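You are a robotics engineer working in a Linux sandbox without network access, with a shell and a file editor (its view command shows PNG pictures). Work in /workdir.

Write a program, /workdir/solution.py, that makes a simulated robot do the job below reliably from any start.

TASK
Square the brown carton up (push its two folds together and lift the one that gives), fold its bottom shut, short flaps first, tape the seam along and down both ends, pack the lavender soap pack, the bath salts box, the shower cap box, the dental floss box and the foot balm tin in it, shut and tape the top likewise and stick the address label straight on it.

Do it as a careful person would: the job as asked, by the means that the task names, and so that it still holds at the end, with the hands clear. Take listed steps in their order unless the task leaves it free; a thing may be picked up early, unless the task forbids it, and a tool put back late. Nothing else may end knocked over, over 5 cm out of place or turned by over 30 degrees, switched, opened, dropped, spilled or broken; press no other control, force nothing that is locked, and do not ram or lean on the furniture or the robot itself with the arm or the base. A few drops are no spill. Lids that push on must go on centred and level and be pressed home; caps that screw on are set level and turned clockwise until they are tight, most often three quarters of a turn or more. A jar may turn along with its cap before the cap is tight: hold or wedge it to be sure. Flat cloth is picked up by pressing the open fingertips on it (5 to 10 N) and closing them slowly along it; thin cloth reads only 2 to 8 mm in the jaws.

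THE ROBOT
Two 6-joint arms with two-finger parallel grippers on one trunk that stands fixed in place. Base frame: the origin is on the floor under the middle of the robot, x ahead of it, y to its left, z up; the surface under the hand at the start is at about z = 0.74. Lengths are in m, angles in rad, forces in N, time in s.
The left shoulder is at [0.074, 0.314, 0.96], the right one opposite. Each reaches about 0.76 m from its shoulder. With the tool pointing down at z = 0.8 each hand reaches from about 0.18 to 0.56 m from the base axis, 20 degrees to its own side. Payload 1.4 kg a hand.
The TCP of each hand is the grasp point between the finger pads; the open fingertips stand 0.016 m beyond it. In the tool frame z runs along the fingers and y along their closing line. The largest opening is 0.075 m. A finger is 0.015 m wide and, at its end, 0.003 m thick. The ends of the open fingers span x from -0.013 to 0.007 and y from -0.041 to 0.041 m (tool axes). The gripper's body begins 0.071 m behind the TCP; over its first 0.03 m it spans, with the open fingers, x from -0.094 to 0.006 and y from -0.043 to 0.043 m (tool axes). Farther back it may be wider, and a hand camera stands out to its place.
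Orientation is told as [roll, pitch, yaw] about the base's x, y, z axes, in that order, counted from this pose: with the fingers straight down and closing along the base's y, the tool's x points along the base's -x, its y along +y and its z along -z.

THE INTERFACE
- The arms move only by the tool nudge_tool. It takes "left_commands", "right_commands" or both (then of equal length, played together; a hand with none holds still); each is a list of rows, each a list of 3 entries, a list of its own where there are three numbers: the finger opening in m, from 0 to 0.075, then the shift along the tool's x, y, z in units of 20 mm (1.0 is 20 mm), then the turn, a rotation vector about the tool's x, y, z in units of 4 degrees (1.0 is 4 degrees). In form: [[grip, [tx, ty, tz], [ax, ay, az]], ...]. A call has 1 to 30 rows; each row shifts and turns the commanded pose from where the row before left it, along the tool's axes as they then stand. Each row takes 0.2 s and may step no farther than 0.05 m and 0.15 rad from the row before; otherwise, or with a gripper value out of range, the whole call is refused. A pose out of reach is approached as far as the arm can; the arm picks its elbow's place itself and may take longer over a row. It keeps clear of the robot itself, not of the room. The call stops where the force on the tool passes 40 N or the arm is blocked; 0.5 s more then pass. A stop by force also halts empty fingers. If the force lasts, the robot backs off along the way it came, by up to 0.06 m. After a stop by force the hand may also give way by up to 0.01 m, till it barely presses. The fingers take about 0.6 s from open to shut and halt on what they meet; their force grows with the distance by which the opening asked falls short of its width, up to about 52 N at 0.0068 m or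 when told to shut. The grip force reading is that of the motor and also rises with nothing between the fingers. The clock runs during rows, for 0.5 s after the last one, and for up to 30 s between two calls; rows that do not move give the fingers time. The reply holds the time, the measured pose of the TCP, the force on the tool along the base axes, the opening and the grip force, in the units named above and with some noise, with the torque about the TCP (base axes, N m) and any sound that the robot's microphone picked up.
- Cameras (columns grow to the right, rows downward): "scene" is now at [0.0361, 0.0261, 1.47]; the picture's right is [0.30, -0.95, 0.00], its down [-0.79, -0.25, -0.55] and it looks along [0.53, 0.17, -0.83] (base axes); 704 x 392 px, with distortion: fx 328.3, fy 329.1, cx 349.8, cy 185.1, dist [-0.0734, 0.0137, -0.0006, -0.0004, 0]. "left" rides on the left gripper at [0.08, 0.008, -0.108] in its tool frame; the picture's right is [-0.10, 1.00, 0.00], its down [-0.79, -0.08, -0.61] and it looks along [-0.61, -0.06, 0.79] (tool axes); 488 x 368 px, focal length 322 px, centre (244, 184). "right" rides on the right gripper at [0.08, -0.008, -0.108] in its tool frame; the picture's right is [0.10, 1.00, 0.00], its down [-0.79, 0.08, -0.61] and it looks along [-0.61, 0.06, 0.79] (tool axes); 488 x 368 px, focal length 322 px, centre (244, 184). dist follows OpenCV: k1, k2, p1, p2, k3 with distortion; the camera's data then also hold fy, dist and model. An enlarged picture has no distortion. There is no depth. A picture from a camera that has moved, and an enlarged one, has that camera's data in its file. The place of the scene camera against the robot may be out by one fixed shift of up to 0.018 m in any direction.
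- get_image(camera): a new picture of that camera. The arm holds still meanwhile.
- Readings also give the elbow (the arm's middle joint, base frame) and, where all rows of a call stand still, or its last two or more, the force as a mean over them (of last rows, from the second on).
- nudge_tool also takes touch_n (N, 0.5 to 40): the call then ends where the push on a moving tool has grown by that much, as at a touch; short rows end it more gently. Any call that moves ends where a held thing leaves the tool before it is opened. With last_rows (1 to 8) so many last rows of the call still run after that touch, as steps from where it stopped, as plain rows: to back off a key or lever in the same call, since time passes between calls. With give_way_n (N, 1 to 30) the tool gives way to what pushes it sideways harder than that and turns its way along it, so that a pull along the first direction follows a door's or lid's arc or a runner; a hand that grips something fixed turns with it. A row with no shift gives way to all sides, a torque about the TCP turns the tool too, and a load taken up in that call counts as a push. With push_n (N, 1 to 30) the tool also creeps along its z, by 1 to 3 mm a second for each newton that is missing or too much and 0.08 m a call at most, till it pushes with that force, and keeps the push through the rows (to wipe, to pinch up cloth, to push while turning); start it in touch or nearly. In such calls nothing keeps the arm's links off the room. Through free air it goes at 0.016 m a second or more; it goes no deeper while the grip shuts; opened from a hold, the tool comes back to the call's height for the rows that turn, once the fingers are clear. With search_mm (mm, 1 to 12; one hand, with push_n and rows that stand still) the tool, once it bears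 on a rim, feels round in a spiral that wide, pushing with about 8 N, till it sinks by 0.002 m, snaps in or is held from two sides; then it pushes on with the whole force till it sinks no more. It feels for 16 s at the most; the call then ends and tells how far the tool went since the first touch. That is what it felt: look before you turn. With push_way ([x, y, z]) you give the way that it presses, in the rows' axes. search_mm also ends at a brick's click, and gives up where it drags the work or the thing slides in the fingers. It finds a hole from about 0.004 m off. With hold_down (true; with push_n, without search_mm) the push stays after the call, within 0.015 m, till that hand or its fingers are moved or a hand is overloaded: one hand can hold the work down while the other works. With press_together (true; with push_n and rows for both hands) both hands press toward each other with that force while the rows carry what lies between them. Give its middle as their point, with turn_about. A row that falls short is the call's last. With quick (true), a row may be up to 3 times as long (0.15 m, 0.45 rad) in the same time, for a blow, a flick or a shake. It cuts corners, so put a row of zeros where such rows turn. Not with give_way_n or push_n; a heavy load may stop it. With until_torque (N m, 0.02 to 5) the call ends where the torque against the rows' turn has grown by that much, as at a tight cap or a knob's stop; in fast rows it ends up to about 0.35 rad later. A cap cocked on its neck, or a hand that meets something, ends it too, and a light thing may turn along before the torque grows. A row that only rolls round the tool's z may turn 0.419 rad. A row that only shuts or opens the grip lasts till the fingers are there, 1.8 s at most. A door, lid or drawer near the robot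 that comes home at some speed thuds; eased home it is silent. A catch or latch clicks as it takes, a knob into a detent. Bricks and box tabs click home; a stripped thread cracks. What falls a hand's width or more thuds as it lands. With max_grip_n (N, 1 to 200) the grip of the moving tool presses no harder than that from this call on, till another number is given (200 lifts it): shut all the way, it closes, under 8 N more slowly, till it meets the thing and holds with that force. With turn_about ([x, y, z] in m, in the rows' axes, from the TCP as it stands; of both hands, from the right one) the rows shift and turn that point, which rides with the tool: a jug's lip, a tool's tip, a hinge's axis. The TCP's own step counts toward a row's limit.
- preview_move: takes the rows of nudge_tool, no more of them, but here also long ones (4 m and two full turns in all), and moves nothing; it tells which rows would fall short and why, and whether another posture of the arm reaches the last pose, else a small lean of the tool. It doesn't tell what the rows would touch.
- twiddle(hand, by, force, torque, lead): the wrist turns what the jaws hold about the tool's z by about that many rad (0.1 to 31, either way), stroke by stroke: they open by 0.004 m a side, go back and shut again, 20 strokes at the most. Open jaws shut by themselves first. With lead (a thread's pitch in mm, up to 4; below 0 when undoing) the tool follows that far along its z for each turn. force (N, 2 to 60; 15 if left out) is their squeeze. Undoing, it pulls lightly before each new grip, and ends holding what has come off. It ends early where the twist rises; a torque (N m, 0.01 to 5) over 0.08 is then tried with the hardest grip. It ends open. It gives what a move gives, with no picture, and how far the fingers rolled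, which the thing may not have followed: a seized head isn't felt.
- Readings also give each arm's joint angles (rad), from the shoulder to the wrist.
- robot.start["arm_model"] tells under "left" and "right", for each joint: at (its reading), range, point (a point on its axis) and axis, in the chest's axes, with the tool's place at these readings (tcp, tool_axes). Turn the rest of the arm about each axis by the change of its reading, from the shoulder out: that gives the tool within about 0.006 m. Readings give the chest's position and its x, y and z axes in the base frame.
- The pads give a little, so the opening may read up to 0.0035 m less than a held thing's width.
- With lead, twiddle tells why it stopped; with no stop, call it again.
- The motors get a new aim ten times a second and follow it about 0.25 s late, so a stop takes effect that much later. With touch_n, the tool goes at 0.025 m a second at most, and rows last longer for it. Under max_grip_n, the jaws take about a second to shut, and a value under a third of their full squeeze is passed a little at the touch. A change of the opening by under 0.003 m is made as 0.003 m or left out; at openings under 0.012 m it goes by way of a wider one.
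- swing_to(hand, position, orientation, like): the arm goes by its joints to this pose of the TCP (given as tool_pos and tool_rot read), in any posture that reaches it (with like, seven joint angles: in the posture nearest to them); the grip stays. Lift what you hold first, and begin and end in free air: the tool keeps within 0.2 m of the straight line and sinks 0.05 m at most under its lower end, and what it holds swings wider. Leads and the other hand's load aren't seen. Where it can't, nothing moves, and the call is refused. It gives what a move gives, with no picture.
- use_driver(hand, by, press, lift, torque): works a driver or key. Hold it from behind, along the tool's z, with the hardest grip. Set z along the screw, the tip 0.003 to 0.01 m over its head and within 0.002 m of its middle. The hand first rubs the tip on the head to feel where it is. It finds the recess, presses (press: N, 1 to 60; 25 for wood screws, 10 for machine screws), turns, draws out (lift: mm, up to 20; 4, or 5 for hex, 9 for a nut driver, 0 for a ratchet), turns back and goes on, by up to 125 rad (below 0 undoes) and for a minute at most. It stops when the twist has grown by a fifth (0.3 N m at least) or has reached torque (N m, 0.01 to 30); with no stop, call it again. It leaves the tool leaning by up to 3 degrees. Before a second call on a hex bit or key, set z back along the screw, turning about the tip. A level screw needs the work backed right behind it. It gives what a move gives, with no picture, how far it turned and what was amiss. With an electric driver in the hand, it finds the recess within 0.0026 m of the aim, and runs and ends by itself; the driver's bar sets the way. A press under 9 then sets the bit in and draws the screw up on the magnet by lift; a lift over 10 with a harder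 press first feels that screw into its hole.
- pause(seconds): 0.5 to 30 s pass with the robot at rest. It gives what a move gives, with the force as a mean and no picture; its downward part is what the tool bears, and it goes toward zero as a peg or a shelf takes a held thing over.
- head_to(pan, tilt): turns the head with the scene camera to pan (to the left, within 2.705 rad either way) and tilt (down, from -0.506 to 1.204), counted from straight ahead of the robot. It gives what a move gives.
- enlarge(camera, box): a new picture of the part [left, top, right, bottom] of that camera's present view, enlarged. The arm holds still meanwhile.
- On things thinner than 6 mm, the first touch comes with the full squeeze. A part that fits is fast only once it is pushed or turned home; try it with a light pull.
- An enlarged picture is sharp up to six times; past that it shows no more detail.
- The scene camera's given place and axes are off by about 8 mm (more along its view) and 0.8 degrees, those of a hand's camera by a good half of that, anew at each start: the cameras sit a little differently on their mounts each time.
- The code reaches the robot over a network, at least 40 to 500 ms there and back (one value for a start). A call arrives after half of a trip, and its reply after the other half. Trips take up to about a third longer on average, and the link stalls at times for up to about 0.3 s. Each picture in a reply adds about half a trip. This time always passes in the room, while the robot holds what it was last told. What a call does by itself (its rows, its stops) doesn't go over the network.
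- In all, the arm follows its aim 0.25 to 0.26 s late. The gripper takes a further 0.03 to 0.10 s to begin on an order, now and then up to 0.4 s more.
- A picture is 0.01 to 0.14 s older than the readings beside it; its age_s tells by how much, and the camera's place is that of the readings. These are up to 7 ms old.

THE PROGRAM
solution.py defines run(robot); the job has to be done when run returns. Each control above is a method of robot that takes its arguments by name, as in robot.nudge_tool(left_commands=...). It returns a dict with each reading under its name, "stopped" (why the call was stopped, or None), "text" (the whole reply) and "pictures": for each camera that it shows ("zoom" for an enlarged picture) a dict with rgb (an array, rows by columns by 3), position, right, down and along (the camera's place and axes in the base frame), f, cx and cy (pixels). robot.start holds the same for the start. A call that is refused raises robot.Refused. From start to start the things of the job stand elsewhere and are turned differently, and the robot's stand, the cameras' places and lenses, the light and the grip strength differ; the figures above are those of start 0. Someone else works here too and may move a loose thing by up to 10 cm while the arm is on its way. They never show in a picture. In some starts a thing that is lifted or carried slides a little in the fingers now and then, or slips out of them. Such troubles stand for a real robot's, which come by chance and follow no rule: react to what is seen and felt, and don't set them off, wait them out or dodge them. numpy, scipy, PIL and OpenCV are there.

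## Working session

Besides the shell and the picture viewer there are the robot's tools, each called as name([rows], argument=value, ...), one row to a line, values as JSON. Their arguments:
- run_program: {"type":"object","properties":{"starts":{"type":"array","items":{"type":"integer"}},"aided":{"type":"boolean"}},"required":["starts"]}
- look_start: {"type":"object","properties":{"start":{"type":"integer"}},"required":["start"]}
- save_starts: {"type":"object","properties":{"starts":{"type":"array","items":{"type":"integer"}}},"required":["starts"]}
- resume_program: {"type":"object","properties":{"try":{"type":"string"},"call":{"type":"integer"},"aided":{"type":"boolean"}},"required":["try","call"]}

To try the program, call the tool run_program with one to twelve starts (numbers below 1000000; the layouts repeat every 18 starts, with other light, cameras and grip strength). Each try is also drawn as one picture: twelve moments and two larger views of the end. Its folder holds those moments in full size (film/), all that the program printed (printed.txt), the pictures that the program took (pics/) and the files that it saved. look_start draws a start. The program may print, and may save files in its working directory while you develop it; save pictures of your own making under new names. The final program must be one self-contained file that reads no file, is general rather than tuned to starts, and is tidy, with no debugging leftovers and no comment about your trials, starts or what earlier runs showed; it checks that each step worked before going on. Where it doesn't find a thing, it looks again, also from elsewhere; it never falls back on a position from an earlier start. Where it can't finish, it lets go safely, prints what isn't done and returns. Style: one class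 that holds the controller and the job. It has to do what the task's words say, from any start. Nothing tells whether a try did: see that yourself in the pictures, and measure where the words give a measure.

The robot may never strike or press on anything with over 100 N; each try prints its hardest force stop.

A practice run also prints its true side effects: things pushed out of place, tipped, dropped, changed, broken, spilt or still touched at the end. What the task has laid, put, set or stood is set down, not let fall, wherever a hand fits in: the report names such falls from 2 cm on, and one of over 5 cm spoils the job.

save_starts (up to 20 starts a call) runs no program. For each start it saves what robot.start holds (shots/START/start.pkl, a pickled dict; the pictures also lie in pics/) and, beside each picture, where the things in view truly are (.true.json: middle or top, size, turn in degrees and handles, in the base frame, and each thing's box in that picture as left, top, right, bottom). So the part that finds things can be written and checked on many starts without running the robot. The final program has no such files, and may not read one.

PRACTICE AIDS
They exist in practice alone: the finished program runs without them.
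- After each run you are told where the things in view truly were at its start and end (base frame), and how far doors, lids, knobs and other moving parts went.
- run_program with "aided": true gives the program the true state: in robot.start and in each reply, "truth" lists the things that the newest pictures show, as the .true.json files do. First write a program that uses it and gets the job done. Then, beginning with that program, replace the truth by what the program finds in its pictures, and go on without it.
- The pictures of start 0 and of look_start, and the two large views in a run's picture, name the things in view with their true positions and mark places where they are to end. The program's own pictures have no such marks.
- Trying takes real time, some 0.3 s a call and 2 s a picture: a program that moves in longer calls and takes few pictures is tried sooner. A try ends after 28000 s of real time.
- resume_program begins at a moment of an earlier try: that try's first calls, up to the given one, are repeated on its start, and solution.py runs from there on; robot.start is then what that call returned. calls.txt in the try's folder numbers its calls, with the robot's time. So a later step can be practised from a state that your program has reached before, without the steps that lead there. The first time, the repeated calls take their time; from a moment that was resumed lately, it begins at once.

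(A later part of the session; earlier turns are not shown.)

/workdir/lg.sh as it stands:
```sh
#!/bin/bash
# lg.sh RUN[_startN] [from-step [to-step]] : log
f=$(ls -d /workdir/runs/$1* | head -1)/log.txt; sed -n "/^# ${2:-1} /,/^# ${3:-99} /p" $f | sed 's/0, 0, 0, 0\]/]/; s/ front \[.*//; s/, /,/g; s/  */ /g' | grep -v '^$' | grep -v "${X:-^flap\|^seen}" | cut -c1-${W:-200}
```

run_program(starts=[6,24,42,60], aided=true)

```text
start 6: the program ran to its end; ended at 2355 s after 793 calls; force stops 0; side effects: none; picture: runs/138_start6/film.png
truly, at the start (base frame, m): lavender soap pack middle [0.339, -0.041, 0.754], turned 102.0 degrees; brown carton inside top [0.209, -0.213, 0.818], turned -140.0 degrees; bath salts box middle [0.385, -0.117, 0.759], turned -140.0 degrees; shower cap box middle [0.449, -0.18, 0.751], turned -132.0 degrees; dental floss box middle [0.518, -0.11, 0.75], turned 18.0 degrees; foot balm tin middle [0.419, 0.04, 0.752], turned -81.0 degrees; address label middle [0.251, -0.619, 0.815], turned -135.0 degrees; brown carton left top flap middle [0.32, -0.289, 0.748], turned to 0.0 degrees (shut 90.0, open 0.0); brown carton left wall middle [0.265, -0.224, 0.748], turned to 2.0 degrees (shut 90.0, open 0.0); brown carton front top flap middle [0.295, -0.315, 0.742], turned to 0.0 degrees (shut 90.0, open 0.0); brown carton left bottom flap middle [0.21, -0.159, 0.748], turned to 0.0 degrees (shut 90.0, open 0.0); brown carton back top flap middle [0.181, -0.412, 0.751], turned to 0.0 degrees (shut 90.0, open 0.0); brown carton front bottom flap middle [0.18, -0.179, 0.742], turned to 0.0 degrees (shut 90.0, open 0.0); brown carton back wall middle [0.124, -0.344, 0.751], turned to 178.0 degrees (shut 90.0,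 open 0.0); label feeder middle [0.269, -0.637, 0.777], turned -135.0 degrees
truly, at the end (base frame, m): brown carton middle [0.32, -0.148, 0.866], turned -62.0 degrees; lavender soap pack middle [0.536, 0.21, 0.754], turned 157.0 degrees; bath salts box middle [0.554, 0.138, 0.759], turned -107.0 degrees; shower cap box middle [0.489, 0.173, 0.751], turned -45.0 degrees; dental floss box middle [0.614, 0.146, 0.75], turned 8.0 degrees; foot balm tin middle [0.594, 0.084, 0.752], turned 12.0 degrees; address label middle [0.251, -0.619, 0.815], turned -135.0 degrees; brown carton front bottom flap middle [0.342, -0.137, 0.947], turned to 38.9 degrees (shut 90.0, open 0.0); brown carton right bottom flap middle [0.425, -0.18, 0.912], turned to 91.5 degrees (shut 90.0, open 0.0); brown carton right wall middle [0.442, -0.214, 0.866], turned to 87.4 degrees (shut 90.0, open 0.0); label feeder middle [0.269, -0.637, 0.777], turned -135.0 degrees; brown carton right top flap middle [0.441, -0.214, 0.782], turned to 0.5 degrees (shut 90.0, open 0.0); brown carton front top flap middle [0.32, -0.148, 0.778], turned to -0.3 degrees (shut 90.0, open 0.0); brown carton back bottom flap middle [0.435, -0.095, 0.944], turned to 45.4 degrees (shut 90.0, open 0.0); brown carton left bottom flap middle [0.354, -0.05, 0.911], turned to 92.9 degrees (shut 90.0, open 0.0); blue tape gun middle [-0.026, -0.576, 0.769], turned -35.0 degrees
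truly, parts that move: brown carton left top flap turns from 90 (shut) to 0 (open) degrees: 0 at the start, -0.1 to 0 on the way, -0.1 at the end; brown carton left wall turns from 90 (shut) to 0 (open) degrees: 2 at the start, 2 to 135 on the way, 87.4 at the end; brown carton front top flap turns from 90 (shut) to 0 (open) degrees: 0 at the start, -0.6 to 1.2 on the way, -0.3 at the end; brown carton left bottom flap turns from 90 (shut) to 0 (open) degrees: 0 at the start, -0.5 to 155 on the way, 92.9 at the end; brown carton back top flap turns from 90 (shut) to 0 (open) degrees: 0 at the start, -0.6 to 2.1 on the way, 0.8 at the end; brown carton front bottom flap turns from 90 (shut) to 0 (open) degrees: 0 at the start, -4.2 to 82.4 on the way, 38.9 at the end; brown carton back wall turns from 90 (shut) to 0 (open) degrees: 178 at the start, 45 to 178 on the way, 92.6 at the end; brown carton back bottom flap turns from 90 (shut) to 0 (open) degrees: 0 at the start, -87 to 82.3 on the way, 45.4 at the end
? step 1  the arm was stopped: stopped in row 4 (left hand): the held thing left the tool; the commanded pose is now the measured one make_room:1565 shift:2718 take:2292 move:847
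? step 7  there is no place on the table where the arms can work on the carton tape:2557 arrange:1937
? step 7  there is no place on the table where the arms can work on the carton tape:2557 arrange:1937
? step 7  there is no place on the table where the arms can work on the carton tape:2557 arrange:1937
? step 7  there is no place on the table where the arms can work on the carton tape:2557 arrange:1937
? step 7  there is no place on the table where the arms can work on the carton tape:2557 arrange:1937
? step 7  there is no place on the table where the arms can work on the carton tape:2557 arrange:1937
? step 7  there is no place on the table where the arms can work on the carton tape:2557 arrange:1937

start 24: the program ran to its end; ended at 2264 s after 733 calls; force stops 0; side effects: none; picture: runs/138_start24/film.png
truly, at the start (base frame, m): lavender soap pack middle [0.339, -0.041, 0.754], turned 102.0 degrees; brown carton inside top [0.209, -0.213, 0.818], turned -140.0 degrees; bath salts box middle [0.385, -0.117, 0.759], turned -140.0 degrees; shower cap box middle [0.449, -0.18, 0.751], turned -132.0 degrees; dental floss box middle [0.518, -0.11, 0.75], turned 18.0 degrees; foot balm tin middle [0.419, 0.04, 0.752], turned -81.0 degrees; address label middle [0.251, -0.619, 0.815], turned -135.0 degrees; brown carton front top flap middle [0.295, -0.315, 0.742], turned to 0.0 degrees (shut 90.0, open 0.0); brown carton left top flap middle [0.32, -0.289, 0.748], turned to 0.0 degrees (shut 90.0, open 0.0); brown carton back top flap middle [0.181, -0.412, 0.751], turned to 0.0 degrees (shut 90.0, open 0.0); brown carton left wall middle [0.265, -0.224, 0.748], turned to 2.0 degrees (shut 90.0, open 0.0); brown carton back wall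 middle [0.124, -0.344, 0.751], turned to 178.0 degrees (shut 90.0, open 0.0); brown carton front bottom flap middle [0.181, -0.179, 0.742], turned to 0.0 degrees (shut 90.0, open 0.0); brown carton left bottom flap middle [0.21, -0.159, 0.748], turned to 0.0 degrees (shut 90.0, open 0.0); label feeder middle [0.27, -0.637, 0.777], turned -135.0 degrees; blue tape gun middle [-0.026, -0.576, 0.769], turned -35.0 degrees
truly, at the end (base frame, m): brown carton middle [0.461, -0.05, 0.866], turned 108.0 degrees; lavender soap pack middle [0.531, 0.196, 0.754], turned 137.0 degrees; brown carton inside top [0.388, -0.074, 0.911], turned 108.0 degrees; bath salts box middle [0.55, 0.118, 0.759], turned -74.0 degrees; shower cap box middle [0.476, 0.159, 0.751], turned -34.0 degrees; dental floss box middle [0.602, 0.132, 0.75], turned 23.0 degrees; foot balm tin middle [0.602, 0.069, 0.752], turned -27.0 degrees; address label middle [0.251, -0.619, 0.815], turned -135.0 degrees; brown carton left wall middle [0.421, -0.177, 0.866], turned to 87.4 degrees (shut 90.0, open 0.0); label feeder middle [0.27, -0.637, 0.777], turned -135.0 degrees; brown carton left bottom flap middle [0.411, -0.14, 0.912], turned to 92.6 degrees (shut 90.0, open 0.0); brown carton back bottom flap middle [0.334, -0.084, 0.948], turned to 35.1 degrees (shut 90.0, open 0.0); brown carton back wall middle [0.313, -0.091, 0.866], turned to 92.6 degrees (shut 90.0, open 0.0); brown carton left top flap middle [0.422, -0.178, 0.782], turned to -1.2 degrees (shut 90.0, open 0.0); blue tape gun middle [-0.026, -0.576, 0.769], turned -35.0 degrees; brown carton front bottom flap middle [0.435, -0.058, 0.944], turned to 45.7 degrees (shut 90.0, open 0.0)
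truly, parts that move: brown carton front top flap turns from 90 (shut) to 0 (open) degrees: 0 at the start, -0.2 to 1.4 on the way, 1.4 at the end; brown carton left top flap turns from 90 (shut) to 0 (open) degrees: 0 at the start, -1.3 to 0 on the way, -1.2 at the end; brown carton back top flap turns from 90 (shut) to 0 (open) degrees: 0 at the start, -0.8 to 1.2 on the way, 0.1 at the end; brown carton left wall turns from 90 (shut) to 0 (open) degrees: 2 at the start, 2 to 135 on the way, 87.4 at the end; brown carton back wall turns from 90 (shut) to 0 (open) degrees: 178 at the start, 45 to 178 on the way, 92.6 at the end; brown carton front bottom flap turns from 90 (shut) to 0 (open) degrees: 0 at the start, -7.2 to 80.4 on the way, 45.7 at the end; brown carton left bottom flap turns from 90 (shut) to 0 (open) degrees: 0 at the start, -4.8 to 154.1 on the way, 92.6 at the end; brown carton back bottom flap turns from 90 (shut) to 0 (open) degrees: 0 at the start, -85.9 to 81.8 on the way, 35.1 at the end
? step 3  there is no room to square the carton up square_up:1751 plan_squaring:1690 demand:929
? step 3  there is no room to square the carton up square_up:1751 plan_squaring:1690 demand:929
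? step 7  there is no place on the table where the arms can work on the carton tape:2557 arrange:1937
? step 7  there is no place on the table where the arms can work on the carton tape:2557 arrange:1937
? step 7  there is no place on the table where the arms can work on the carton tape:2557 arrange:1937
? step 7  there is no place on the table where the arms can work on the carton tape:2557 arrange:1937
? step 7  there is no place on the table where the arms can work on the carton tape:2557 arrange:1937
? step 7  there is no place on the table where the arms can work on the carton tape:2557 arrange:1937
? step 7  there is no place on the table where the arms can work on the carton tape:2557 arrange:1937

start 42: the program ran to its end; ended at 2068 s after 965 calls; force stops 0; side effects: none; picture: runs/138_start42/film.png
truly, at the start (base frame, m): lavender soap pack middle [0.339, -0.041, 0.754], turned 102.0 degrees; brown carton inside top [0.209, -0.213, 0.818], turned -140.0 degrees; bath salts box middle [0.385, -0.117, 0.759], turned -140.0 degrees; shower cap box middle [0.449, -0.18, 0.751], turned -132.0 degrees; dental floss box middle [0.518, -0.11, 0.75], turned 18.0 degrees; foot balm tin middle [0.419, 0.04, 0.752], turned -81.0 degrees; address label middle [0.251, -0.619, 0.815], turned -135.0 degrees; brown carton front top flap middle [0.295, -0.315, 0.742], turned to 0.0 degrees (shut 90.0, open 0.0); brown carton left top flap middle [0.32, -0.289, 0.748], turned to 0.0 degrees (shut 90.0, open 0.0); brown carton back top flap middle [0.181, -0.412, 0.751], turned to 0.0 degrees (shut 90.0, open 0.0); brown carton left wall middle [0.265, -0.224, 0.748], turned to 2.0 degrees (shut 90.0, open 0.0); brown carton back wall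 middle [0.124, -0.344, 0.751], turned to 178.0 degrees (shut 90.0, open 0.0); brown carton front bottom flap middle [0.181, -0.179, 0.742], turned to 0.0 degrees (shut 90.0, open 0.0); brown carton left bottom flap middle [0.21, -0.159, 0.748], turned to 0.0 degrees (shut 90.0, open 0.0); label feeder middle [0.27, -0.637, 0.777], turned -135.0 degrees; blue tape gun middle [-0.026, -0.576, 0.769], turned -35.0 degrees
truly, at the end (base frame, m): brown carton middle [0.263, -0.203, 0.792], turned 70.0 degrees; address label middle [0.364, -0.239, 0.845], turned -20.0 degrees; brown carton left top flap middle [0.31, -0.299, 0.839], turned to 90.0 degrees (shut 90.0, open 0.0); brown carton left wall middle [0.297, -0.335, 0.792], turned to 90.5 degrees (shut 90.0, open 0.0); brown carton front top flap middle [0.299, -0.216, 0.843], turned to 90.2 degrees (shut 90.0, open 0.0); brown carton back top flap middle [0.371, -0.244, 0.843], turned to 90.3 degrees (shut 90.0, open 0.0); brown carton back wall middle [0.407, -0.257, 0.792], turned to 89.5 degrees (shut 90.0, open 0.0); brown carton right top flap middle [0.36, -0.16, 0.839], turned to 90.0 degrees (shut 90.0, open 0.0); label feeder middle [0.27, -0.637, 0.777], turned -135.0 degrees; brown carton right wall middle [0.373, -0.125, 0.792], turned to 90.5 degrees (shut 90.0, open 0.0); blue tape gun middle [-0.024, -0.59, 0.769], turned -35.0 degrees; carton leaflet middle [0.431, -0.784, 0.873], turned -135.0 degrees
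truly, parts that move: brown carton front top flap turns from 90 (shut) to 0 (open) degrees: 0 at the start, -2.8 to 90.3 on the way, 90.2 at the end; brown carton left top flap turns from 90 (shut) to 0 (open) degrees: 0 at the start, -20.3 to 134.2 on the way, 90 at the end; brown carton back top flap turns from 90 (shut) to 0 (open) degrees: 0 at the start, -1.1 to 90.3 on the way, 90.3 at the end; brown carton left wall turns from 90 (shut) to 0 (open) degrees: 2 at the start, 2 to 135 on the way, 90.5 at the end; brown carton back wall turns from 90 (shut) to 0 (open) degrees: 178 at the start, 45 to 178 on the way, 89.5 at the end; brown carton front bottom flap turns from 90 (shut) to 0 (open) degrees: 0 at the start, -8.3 to 90.4 on the way, 90 at the end; brown carton left bottom flap turns from 90 (shut) to 0 (open) degrees: 0 at the start, -0.3 to 153.8 on the way, 89.7 at the end; brown carton back bottom flap turns from 90 (shut) to 0 (open) degrees: 0 at the start, -87.8 to 90.4 on the way, 90 at the end
? step 1  the dental floss box is not between the fingers make_room:1565 shift:2718 take:2287 check_grip:2302
? step 1  the carton does not come along make_room:1572
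The carton is packed, taped and labelled.

start 60: the program ran to its end; ended at 2176 s after 723 calls; force stops 0; side effects: none; picture: runs/138_start60/film.png
truly, at the start (base frame, m): lavender soap pack middle [0.339, -0.041, 0.754], turned 102.0 degrees; brown carton inside top [0.209, -0.213, 0.818], turned -140.0 degrees; bath salts box middle [0.385, -0.117, 0.759], turned -140.0 degrees; shower cap box middle [0.449, -0.18, 0.751], turned -132.0 degrees; dental floss box middle [0.518, -0.11, 0.75], turned 18.0 degrees; foot balm tin middle [0.419, 0.04, 0.752], turned -81.0 degrees; address label middle [0.251, -0.619, 0.815], turned -135.0 degrees; brown carton left top flap middle [0.32, -0.289, 0.748], turned to 0.0 degrees (shut 90.0, open 0.0); brown carton front top flap middle [0.295, -0.315, 0.742], turned to 0.0 degrees (shut 90.0, open 0.0); brown carton left wall middle [0.265, -0.224, 0.748], turned to 2.0 degrees (shut 90.0, open 0.0); brown carton back top flap middle [0.181, -0.412, 0.751], turned to 0.0 degrees (shut 90.0, open 0.0); brown carton back wall middle [0.124, -0.344, 0.751], turned to 178.0 degrees (shut 90.0, open 0.0); brown carton left bottom flap middle [0.21, -0.159, 0.748], turned to 0.0 degrees (shut 90.0, open 0.0); brown carton front bottom flap middle [0.181, -0.179, 0.742], turned to 0.0 degrees (shut 90.0, open 0.0); label feeder middle [0.27, -0.637, 0.777], turned -135.0 degrees; blue tape gun middle [-0.026, -0.576, 0.769], turned -35.0 degrees
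truly, at the end (base frame, m): brown carton middle [0.316, -0.151, 0.866], turned -64.0 degrees; lavender soap pack middle [0.538, 0.194, 0.754], turned 135.0 degrees; brown carton inside top [0.385, -0.117, 0.911], turned -64.0 degrees; bath salts box middle [0.541, 0.108, 0.759], turned -81.0 degrees; shower cap box middle [0.479, 0.158, 0.751], turned -46.0 degrees; dental floss box middle [0.612, 0.13, 0.75], turned 34.0 degrees; foot balm tin middle [0.607, 0.069, 0.752], turned -119.0 degrees; address label middle [0.251, -0.619, 0.815], turned -135.0 degrees; brown carton front bottom flap middle [0.339, -0.14, 0.946], turned to 40.9 degrees (shut 90.0, open 0.0); brown carton right bottom flap middle [0.42, -0.186, 0.912], turned to 91.4 degrees (shut 90.0, open 0.0); brown carton right wall middle [0.436, -0.221, 0.866], turned to 87.4 degrees (shut 90.0, open 0.0); label feeder middle [0.27, -0.637, 0.777], turned -135.0 degrees; brown carton right top flap middle [0.435, -0.22, 0.782], turned to 0.9 degrees (shut 90.0, open 0.0); brown carton front top flap middle [0.316, -0.151, 0.778], turned to 0.2 degrees (shut 90.0, open 0.0); brown carton back bottom flap middle [0.434, -0.101, 0.946], turned to 41.7 degrees (shut 90.0, open 0.0); brown carton left bottom flap middle [0.353, -0.055, 0.912], turned to 92.1 degrees (shut 90.0, open 0.0)
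truly, parts that move: brown carton left top flap turns from 90 (shut) to 0 (open) degrees: 0 at the start, -0.6 to 0 on the way, -0.6 at the end; brown carton front top flap turns from 90 (shut) to 0 (open) degrees: 0 at the start, -1 to 2.6 on the way, 0.2 at the end; brown carton left wall turns from 90 (shut) to 0 (open) degrees: 2 at the start, 2 to 135 on the way, 87.4 at the end; brown carton back top flap turns from 90 (shut) to 0 (open) degrees: 0 at the start, -0.7 to 1.3 on the way, 0.5 at the end; brown carton back wall turns from 90 (shut) to 0 (open) degrees: 178 at the start, 45 to 178 on the way, 92.6 at the end; brown carton left bottom flap turns from 90 (shut) to 0 (open) degrees: 0 at the start, -0.1 to 153.2 on the way, 92.1 at the end; brown carton front bottom flap turns from 90 (shut) to 0 (open) degrees: 0 at the start, -8.9 to 80 on the way, 40.9 at the end; brown carton back bottom flap turns from 90 (shut) to 0 (open) degrees: 0 at the start, -87.5 to 81.5 on the way, 41.7 at the end
? step 7  there is no place on the table where the arms can work on the carton tape:2557 arrange:1937
? step 7  there is no place on the table where the arms can work on the carton tape:2557 arrange:1937
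? step 7  there is no place on the table where the arms can work on the carton tape:2557 arrange:1937
? step 7  there is no place on the table where the arms can work on the carton tape:2557 arrange:1937
? step 7  there is no place on the table where the arms can work on the carton tape:2557 arrange:1937
? step 7  there is no place on the table where the arms can work on the carton tape:2557 arrange:1937
? step 7  there is no place on the table where the arms can work on the carton tape:2557 arrange:1937
```

```bash
cd /workdir && ls && W=170 X='^seen\|^\[ \|^!ripple' ./lg.sh 138_start6 6 8 | head -120
```

```text
__pycache__
an.py
cal.py
cal10.py
cal2.py
cal5.py
cal6.py
cal7.py
cal8.py
cal9.py
cr1.py
cr2.py
dev.py
dry.py
dryall.sh
e.py
e0.py
e1.py
e2.py
e_probe.py
e_probe2.py
e_t.py
ed.py
fa1.py
fa2.py
fa3.py
fa4.py
fa5.py
fa6.py
fin.py
g.py
gl1.py
gl2.py
gl3.py
gl4.py
keep_099.py
keep_102.py
keep_134.py
l6.py
lay
lg.sh
lib.py
m1.py
m10.py
m11.py
m12.py
m13.py
m14.py
m15.py
m16.py
m17.py
m18.py
m2.py
m3.py
m4.py
m5.py
m6.py
m7.py
m8.py
m9.py
mk.sh
mk6.sh
mont.py
ov.py
pf.py
pics
pk1.py
pl.py
plan.py
plot.py
pv.py
rip.py
rl.py
runs
s1.py
s10.py
s2.py
s3.py
s4.py
s5.py
s6.py
s7.py
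s8.py
s9.py
savelay.py
shots
show.sh
solution.py
sq.py
src
src_134
src_old
start0
t.py
t1.py
t2.py
t3.py
top.py
v
ver.py
vis.py
wrapl.py
# 6 folding the back flap of the bottom t=624 cpu=58
!here [-0.628 -1. 71.736 72.448] [3]
!glance left [0,-2,0] [] [5,99]
flap l[91,105,90]F[-2,-1,-1]w2.7 r[-315,58,133]F[0,0,0]w23.6 BBF=-36.3 C[433,-127,866]y83t90 FBF=44.8 LBF=93.6 
MOVED brown carton [0,4,1,2,0] crease:1881
flap l[91,29,64]F[0,0,8]w2.7 r[-316,58,133]F[0,0,0]w23.6 BBF=72.6 C[434,-124,867]y84t90 FBF=44.8 LBF=93.5 
peak l[91,29,64]F[0,0,8]w2.7 r[-316,58,133]F[0,0,0]w23.6 BBF=72.6 C[434,-124,867]y84t90 FBF=44.8 LBF=93.5 
!survey [347,-114,866] [83,88] [45,98,36,93,] [96]
!survey [347,-114,866] [83,88] [45,98,35,93,] [99]
# 7 taping the bottom t=658 cpu=60
!here [-0.689 -0.708 76. 72.934] [4]
!glance left [1,-1,0] [-1,0,1,0] [12,100]
flap l[90,50,86]F[-1,0,0]w2.7 r[-316,59,133]F[0,0,0]w23.6 BBF=35.4 C[433,-126,866]y83t90 FBF=44.8 LBF=93.5 
flap l[90,32,61]F[-1,0,7]w2.7 r[-316,59,133]F[0,0,0]w23.6 BBF=73.8 C[435,-125,867]y84t90 FBF=44.8 LBF=93.5 
peak l[90,32,61]F[-1,0,7]w2.7 r[-316,59,133]F[0,0,0]w23.6 BBF=73.8 C[435,-125,867]y84t90 FBF=44.8 LBF=93.5 
!survey [347,-112,866] [83,88] [45,98,37,93,] [99]
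!survey [347,-112,866] [83,88] [45,98,36,93,] [99]
!here [91.968 90.583 0.009 90. 38. 37.705 -0.076 20.055 0.04 26.204 20. 47.44 ] [-78]
!there [ 0.34 -0.171 110.283 94.002 92.305 0.042 77.221 26.762 29.626 -0.068 30.467 -0.078 -23.212 50.253 40. ] [-26]
!drag 1 [8] left 2 [-0.05 -1. 63. ] [358,-114,119] [77]
!glance left [1,-1,2] [-2,0,1,0] [15,99]
flap l[57,49,86]F[0,0,0]w2.7 r[-319,59,134]F[0,0,1]w23.6 BBF=37.6 C[434,-123,866]y83t90 FBF=44.8 LBF=93.5 
!survey [351,-119,866] [118,87] [45,98,34,94,] [99]
!survey [351,-119,866] [118,87] [46,98,35,94,] [100]
!here [ 91.993 91.063 0.002 90. 24.436 31.928 -0.045 20. -0.037 -25.314 20. 166.39 ] [-44]
!there [ 0.376 -0.145 113.998 95.075 71.829 0.019 86.846 23.307 23.029 -0.049 46.703 -0.072 -35.113 36.275 173.86 ] [-25]
!drag 1 [8] left 2 [ 0. -1. 37.57] [370,-115,5511] [35]
!glance left [3,-2,3] [-2,0,-1,0] [17,92]
flap l[5,50,86]F[-1,1,-1]w2.7 r[-222,230,134]F[0,0,1]w23.6 BBF=36.7 C[431,-84,866]y118t90 FBF=44.8 LBF=93.4 
MOVED brown carton [-1,-2,0,0,4] grip:843 leave_flap:1992 drag:2053
!survey [366,-116,866] [112,87] [45,98,33,94,] [100]
!survey [366,-116,866] [112,87] [45,98,32,94,] [100]
!here [ 92.556 92.688 0.019 89.172 23.779 23.549 -0.06 20.428 -0.061 -28.342 38.956 163.036] [-28]
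!there [ 0.338 -0.171 111.14 93.374 97.751 -0. 83.705 24.369 25.997 -0.071 41.263 -0.064 -36.467 35.154 185.478] [-26]
!drag 1 [8] left 2 [ 0. -1. 37.57] [341,-118,5878] [66]
~ [0,-1,3,0,0,0]!glance left [3,-3,2] [-2,0,1,0] [18,88]
flap l[5,51,89]F[0,0,0]w2.7 r[-240,222,134]F[0,0,1]w23.6 BBF=33.1 C[450,-89,866]y112t90 FBF=44.8 LBF=93.3 
!survey [344,-119,866] [118,87] [45,98,32,94,] [100]
!survey [344,-119,866] [118,87] [45,98,33,94,] [100]
!here [ 91.994 90.392 0.045 90. 26.44 29.371 -0.063 20. -0.032 -24.28 20. 154.444] [-44]
!there [ 0.376 -0.149 113.471 91.432 69.766 0.048 73.223 24.448 22.054 -0.069 35.802 -0.078 -30.33 31.095 172.562] [-24]
!drag 2 [8] left 2 [ 0. -1. 37.57] [382,-119,8399] [42]
!glance left [3,-2,2] [-2,0,0,0] [17,91]
flap l[4,51,88]F[0,0,0]w2.7 r[-225,225,134]F[0,0,1]w23.6 BBF=34.6 C[424,-85,866]y118t90 FBF=44.8 LBF=93.3 
MOVED brown carton [-1,0,0,0,4] grip:843 leave_flap:1992 drag:2053
!survey [378,-119,866] [119,87] [45,98,32,94,] [99]
!survey [379,-119,866] [119,87] [46,98,32,94,] [98]
!here [104.99 68.023 0.049 73.048 26.012 23.657 -0.062 20.166 -0.043 -21.383 20. 170.301] [-36]
!there [ 0.378 -0.149 115.288 91.427 70.123 0.024 83.785 22. 31.802 -0.073 32.583 -0.08 -27.985 34.691 169.12 ] [-26]
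!drag 1 [8] left 2 [ 0. -1. 37.57] [377,-127,131] [54]
!glance left [3,-2,2] [-2,0,0,0] [17,88]
flap l[5,50,89]F[0,0,0]w2.7 r[-202,261,134]F[0,0,1]w23.6 BBF=33.8 C[458,-82,866]y120t90 FBF=44.8 LBF=93.3 
!survey [376,-129,866] [132,87] [44,98,33,94,] [96]
!survey [376,-129,866] [132,87] [46,98,33,94,] [94]
? step 7 there is no place on the table where the arms can work on the carton tape:2557 arrange:1937
!survey [377,-129,866] [132,87] [44,98,33,94,] [95]
!survey [377,-129,866] [132,87] [46,98,33,94,] [93]
!here [-0.798 -0.485 63. 82. ] [-3]
!there [ 0.406 -0.077 100.676 -0.153 -0.9 75.784 81.006] [5]
!drag 1 [8] left 2 [ 0. -1. 50.29] [406,-77,101] [0]
!glance left [3,-2,1] [-2,0,0,0] [15,86]
flap l[4,51,91]F[-1,0,-1]w2.7 r[-134,290,134]F[0,0,1]w45.6 BBF=33.4 C[445,-80,867]y132t90 FBF=44.8 LBF=93.3 
!survey [405,-76,866] [101,88] [44,98,33,94,] [97]
!survey [405,-76,866] [101,88] [45,98,31,94,] [96]
!here [-0.398 -0.521 76. 81.045] [6]
!glance left [0,-3,-1] [-1,0,1,0] [16,95]
flap l[92,52,91]F[0,0,0]w2.7 r[-310,218,134]F[0,0,1]w45.6 BBF=31.7 C[490,-63,867]y102t90 FBF=44.8 LBF=93.2 
flap l[91,29,58]F[0,0,8]w2.7 r[-310,218,134]F[0,0,1]w45.6 BBF=82.2 C[490,-63,866]y101t90 FBF=44.8 LBF=93.2 
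peak l[91,29,58]F[0,0,8]w2.7 r[-310,218,134]F[0,0,1]w45.6 BBF=82.2 C[490,-63,866]y101t90 FBF=44.8 LBF=93.2 
!survey [406,-76,866] [101,88] [44,98,45,94,] [97]
!survey [406,-76,866] [102,88] [45,98,44,94,] [96]
!here [ 89.652 78.509 0.05 87.297 22. 22. -0.047 35.008 -0.052 3.727 51.448 157.428] [-63]
!there [ 0.378 -0.153 115.722 99.12 83.517 0.031 74.278 22.899 36.415 -0.059 39.443 -0.066 -20.85 40.263 158.675] [-28]
!drag 1 [6] left 2 [-0.08 -1. 63. ] [375,-126,4795] [29]
!glance left [0,-2,1] [-1,0,1,0] [15,94]
flap l[84,45,83]F[0,0,0]w2.7 r[-308,223,134]F[0,0,1]w45.6 BBF=45 C[492,-62,866]y102t90 FBF=44.8 LBF=93.2 
!survey [374,-126,866] [114,88] [45,98,43,93,] [99]
!survey [374,-126,866] [115,88] [46,98,43,93,] [99]
!here [ 97.956 99.367 0.034 88.806 23.881 23.578 -0.078 20.716 -0.052 -30.838 37.008 169.328] [-25]
!there [ 0.377 -0.149 114.725 90.661 99.418 0.012 89.613 25.127 29.144 -0.07 38.16 -0.079 -27.073 44.715 41.222] [-26]
!drag 1 [4] left 2 [-0.08 -1. 37.57] [373,-131,9124] [37]
!glance left [2,-3,1] [-2,0,1,0] [17,94]
flap l[83,46,83]F[-1,1,-1]w2.7 r[-218,237,134]F[0,0,1]w45.6 BBF=43.5 C[456,-95,866]y115t90 FBF=44.8 LBF=93.2 
!survey [374,-129,866] [124,87] [45,98,42,94,] [99]
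!survey [374,-129,866] [124,87] [46,98,42,94,] [99]
!here [105. 68.123 0.05 69.059 26.413 30.822 -0.078 20. -0.024 -21.149 20.074 121.985] [-42]
!there [ 0.378 -0.147 114.461 88.756 70.09 0.044 78.653 24.388 26.927 -0.048 23.747 -0.081 -26.987 44.108 42.416] [-25]
!drag 13 [8,8] left 2 [-0.08 -1. 24.86] [356,-111,219] [384,-111,6053] [39]
!glance left [2,-1,1] [0,0,1,0] [9,90]
flap l[86,46,84]F[0,1,0]w2.7 r[-173,267,134]F[0,0,1]w45.6 BBF=41.7 C[450,-88,866]y124t90 FBF=44.8 LBF=93.2 
~ [-3,1,0,0,0,-1]!survey [350,-113,866] [-142,88] [45,98,41,94,] [99]
!survey [350,-113,866] [-142,88] [44,98,41,94,] [99]
!here [85. 84.964 -0.007 84.942 35.943 22.936 -0.054 20. 0.018 19.154 20. 46.323] [-240]
!there [ 0.362 -0.149 -57.712 87.587 90.769 0.033 88.83 37.592 37.443 -0.047 29.916 -0.048 -46.518 51.997 137.723] [-27]
!drag 1 [6] left 2 [-0.08 -1. 24.86] [367,-124,4444] [28]
!glance left [4,2,-1] [0,0,-1,0] [9,96]
flap l[82,46,88]F[0,0,0]w2.7 r[270,181,134]F[0,0,1]w45.6 BBF=42.2 C[316,-51,867]y-142t90 FBF=44.7 LBF=93.2 
!survey [371,-124,866] [124,87] [45,98,40,94,] [99]
!survey [371,-124,866] [124,87] [46,98,39,94,] [98]
!here [105. 70.987 0.041 71.403 23.107 32.959 -0.078 20. -0.017 -43.39 20. 168.185] [-42]
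!there [ 0.361 -0.15 122.182 90.758 74.866 0.049 70.27 35.092 38. -0.078 34.913 -0.047 -60.369 48.647 198.324] [-26]
!drag 1 [6] left 2 [ 0. -1. 37.57] [361,-126,5882] [25]
!glance left [4,-3,2] [-2,0,1,0] [19,92]
flap l[4,49,84]F[-1,1,0]w2.7 r[-180,267,134]F[0,0,1]w45.6 BBF=40.3 C[448,-82,866]y124t90 FBF=44.7 LBF=93.1 
!survey [365,-122,866] [122,87] [45,98,39,94,] [99]
!survey [365,-122,866] [122,87] [46,98,39,94,] [98]
? step 7 there is no place on the table where the arms can work on the carton tape:2557 arrange:1937
!survey [365,-122,866] [122,87] [45,98,39,94,] [99]
!survey [365,-122,866] [122,87] [46,98,39,94,] [98]
!here [ 91.997 91.818 0.031 90. 23.262 36.454 -0.071 20.001 -0.015 -27.97 20. 148.63 ] [-42]
!there [ 0.375 -0.151 114.454 101.593 92.693 0.009 80.912 22.527 36.159 -0.076 34.189 -0.082 -26.318 37.611 164.028] [-27]
!drag 1 [8] left 2 [ 0. -1. 37.57] [382,-114,5516] [41]
!glance left [5,-4,1] [-2,0,1,0] [19,94]
flap l[2,47,89]F[1,0,1]w2.7 r[-192,258,134]F[0,0,1]w67.6 BBF=39.6 C[442,-82,866]y123t90 FBF=44.7 LBF=93.1 
!survey [384,-109,866] [117,87] [45,98,37,94,] [99]
!survey [384,-109,866] [117,87] [45,98,37,94,] [99]
!here [105. 71.813 0.035 70.155 28.243 34.094 -0.077 20. -0.044 -27.624 22.018 185.555] [-41]
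!there [ 0.377 -0.148 114.338 87.877 70.085 0.02 85.468 23.568 23.94 -0.058 33.832 -0.073 -36.211 34.734 170.873] [-24]
!drag 1 [8] left 2 [ 0. -1. 37.57] [390,-106,5871] [49]
!glance left [4,-4,0] [-2,0,0,0] [17,93]
```

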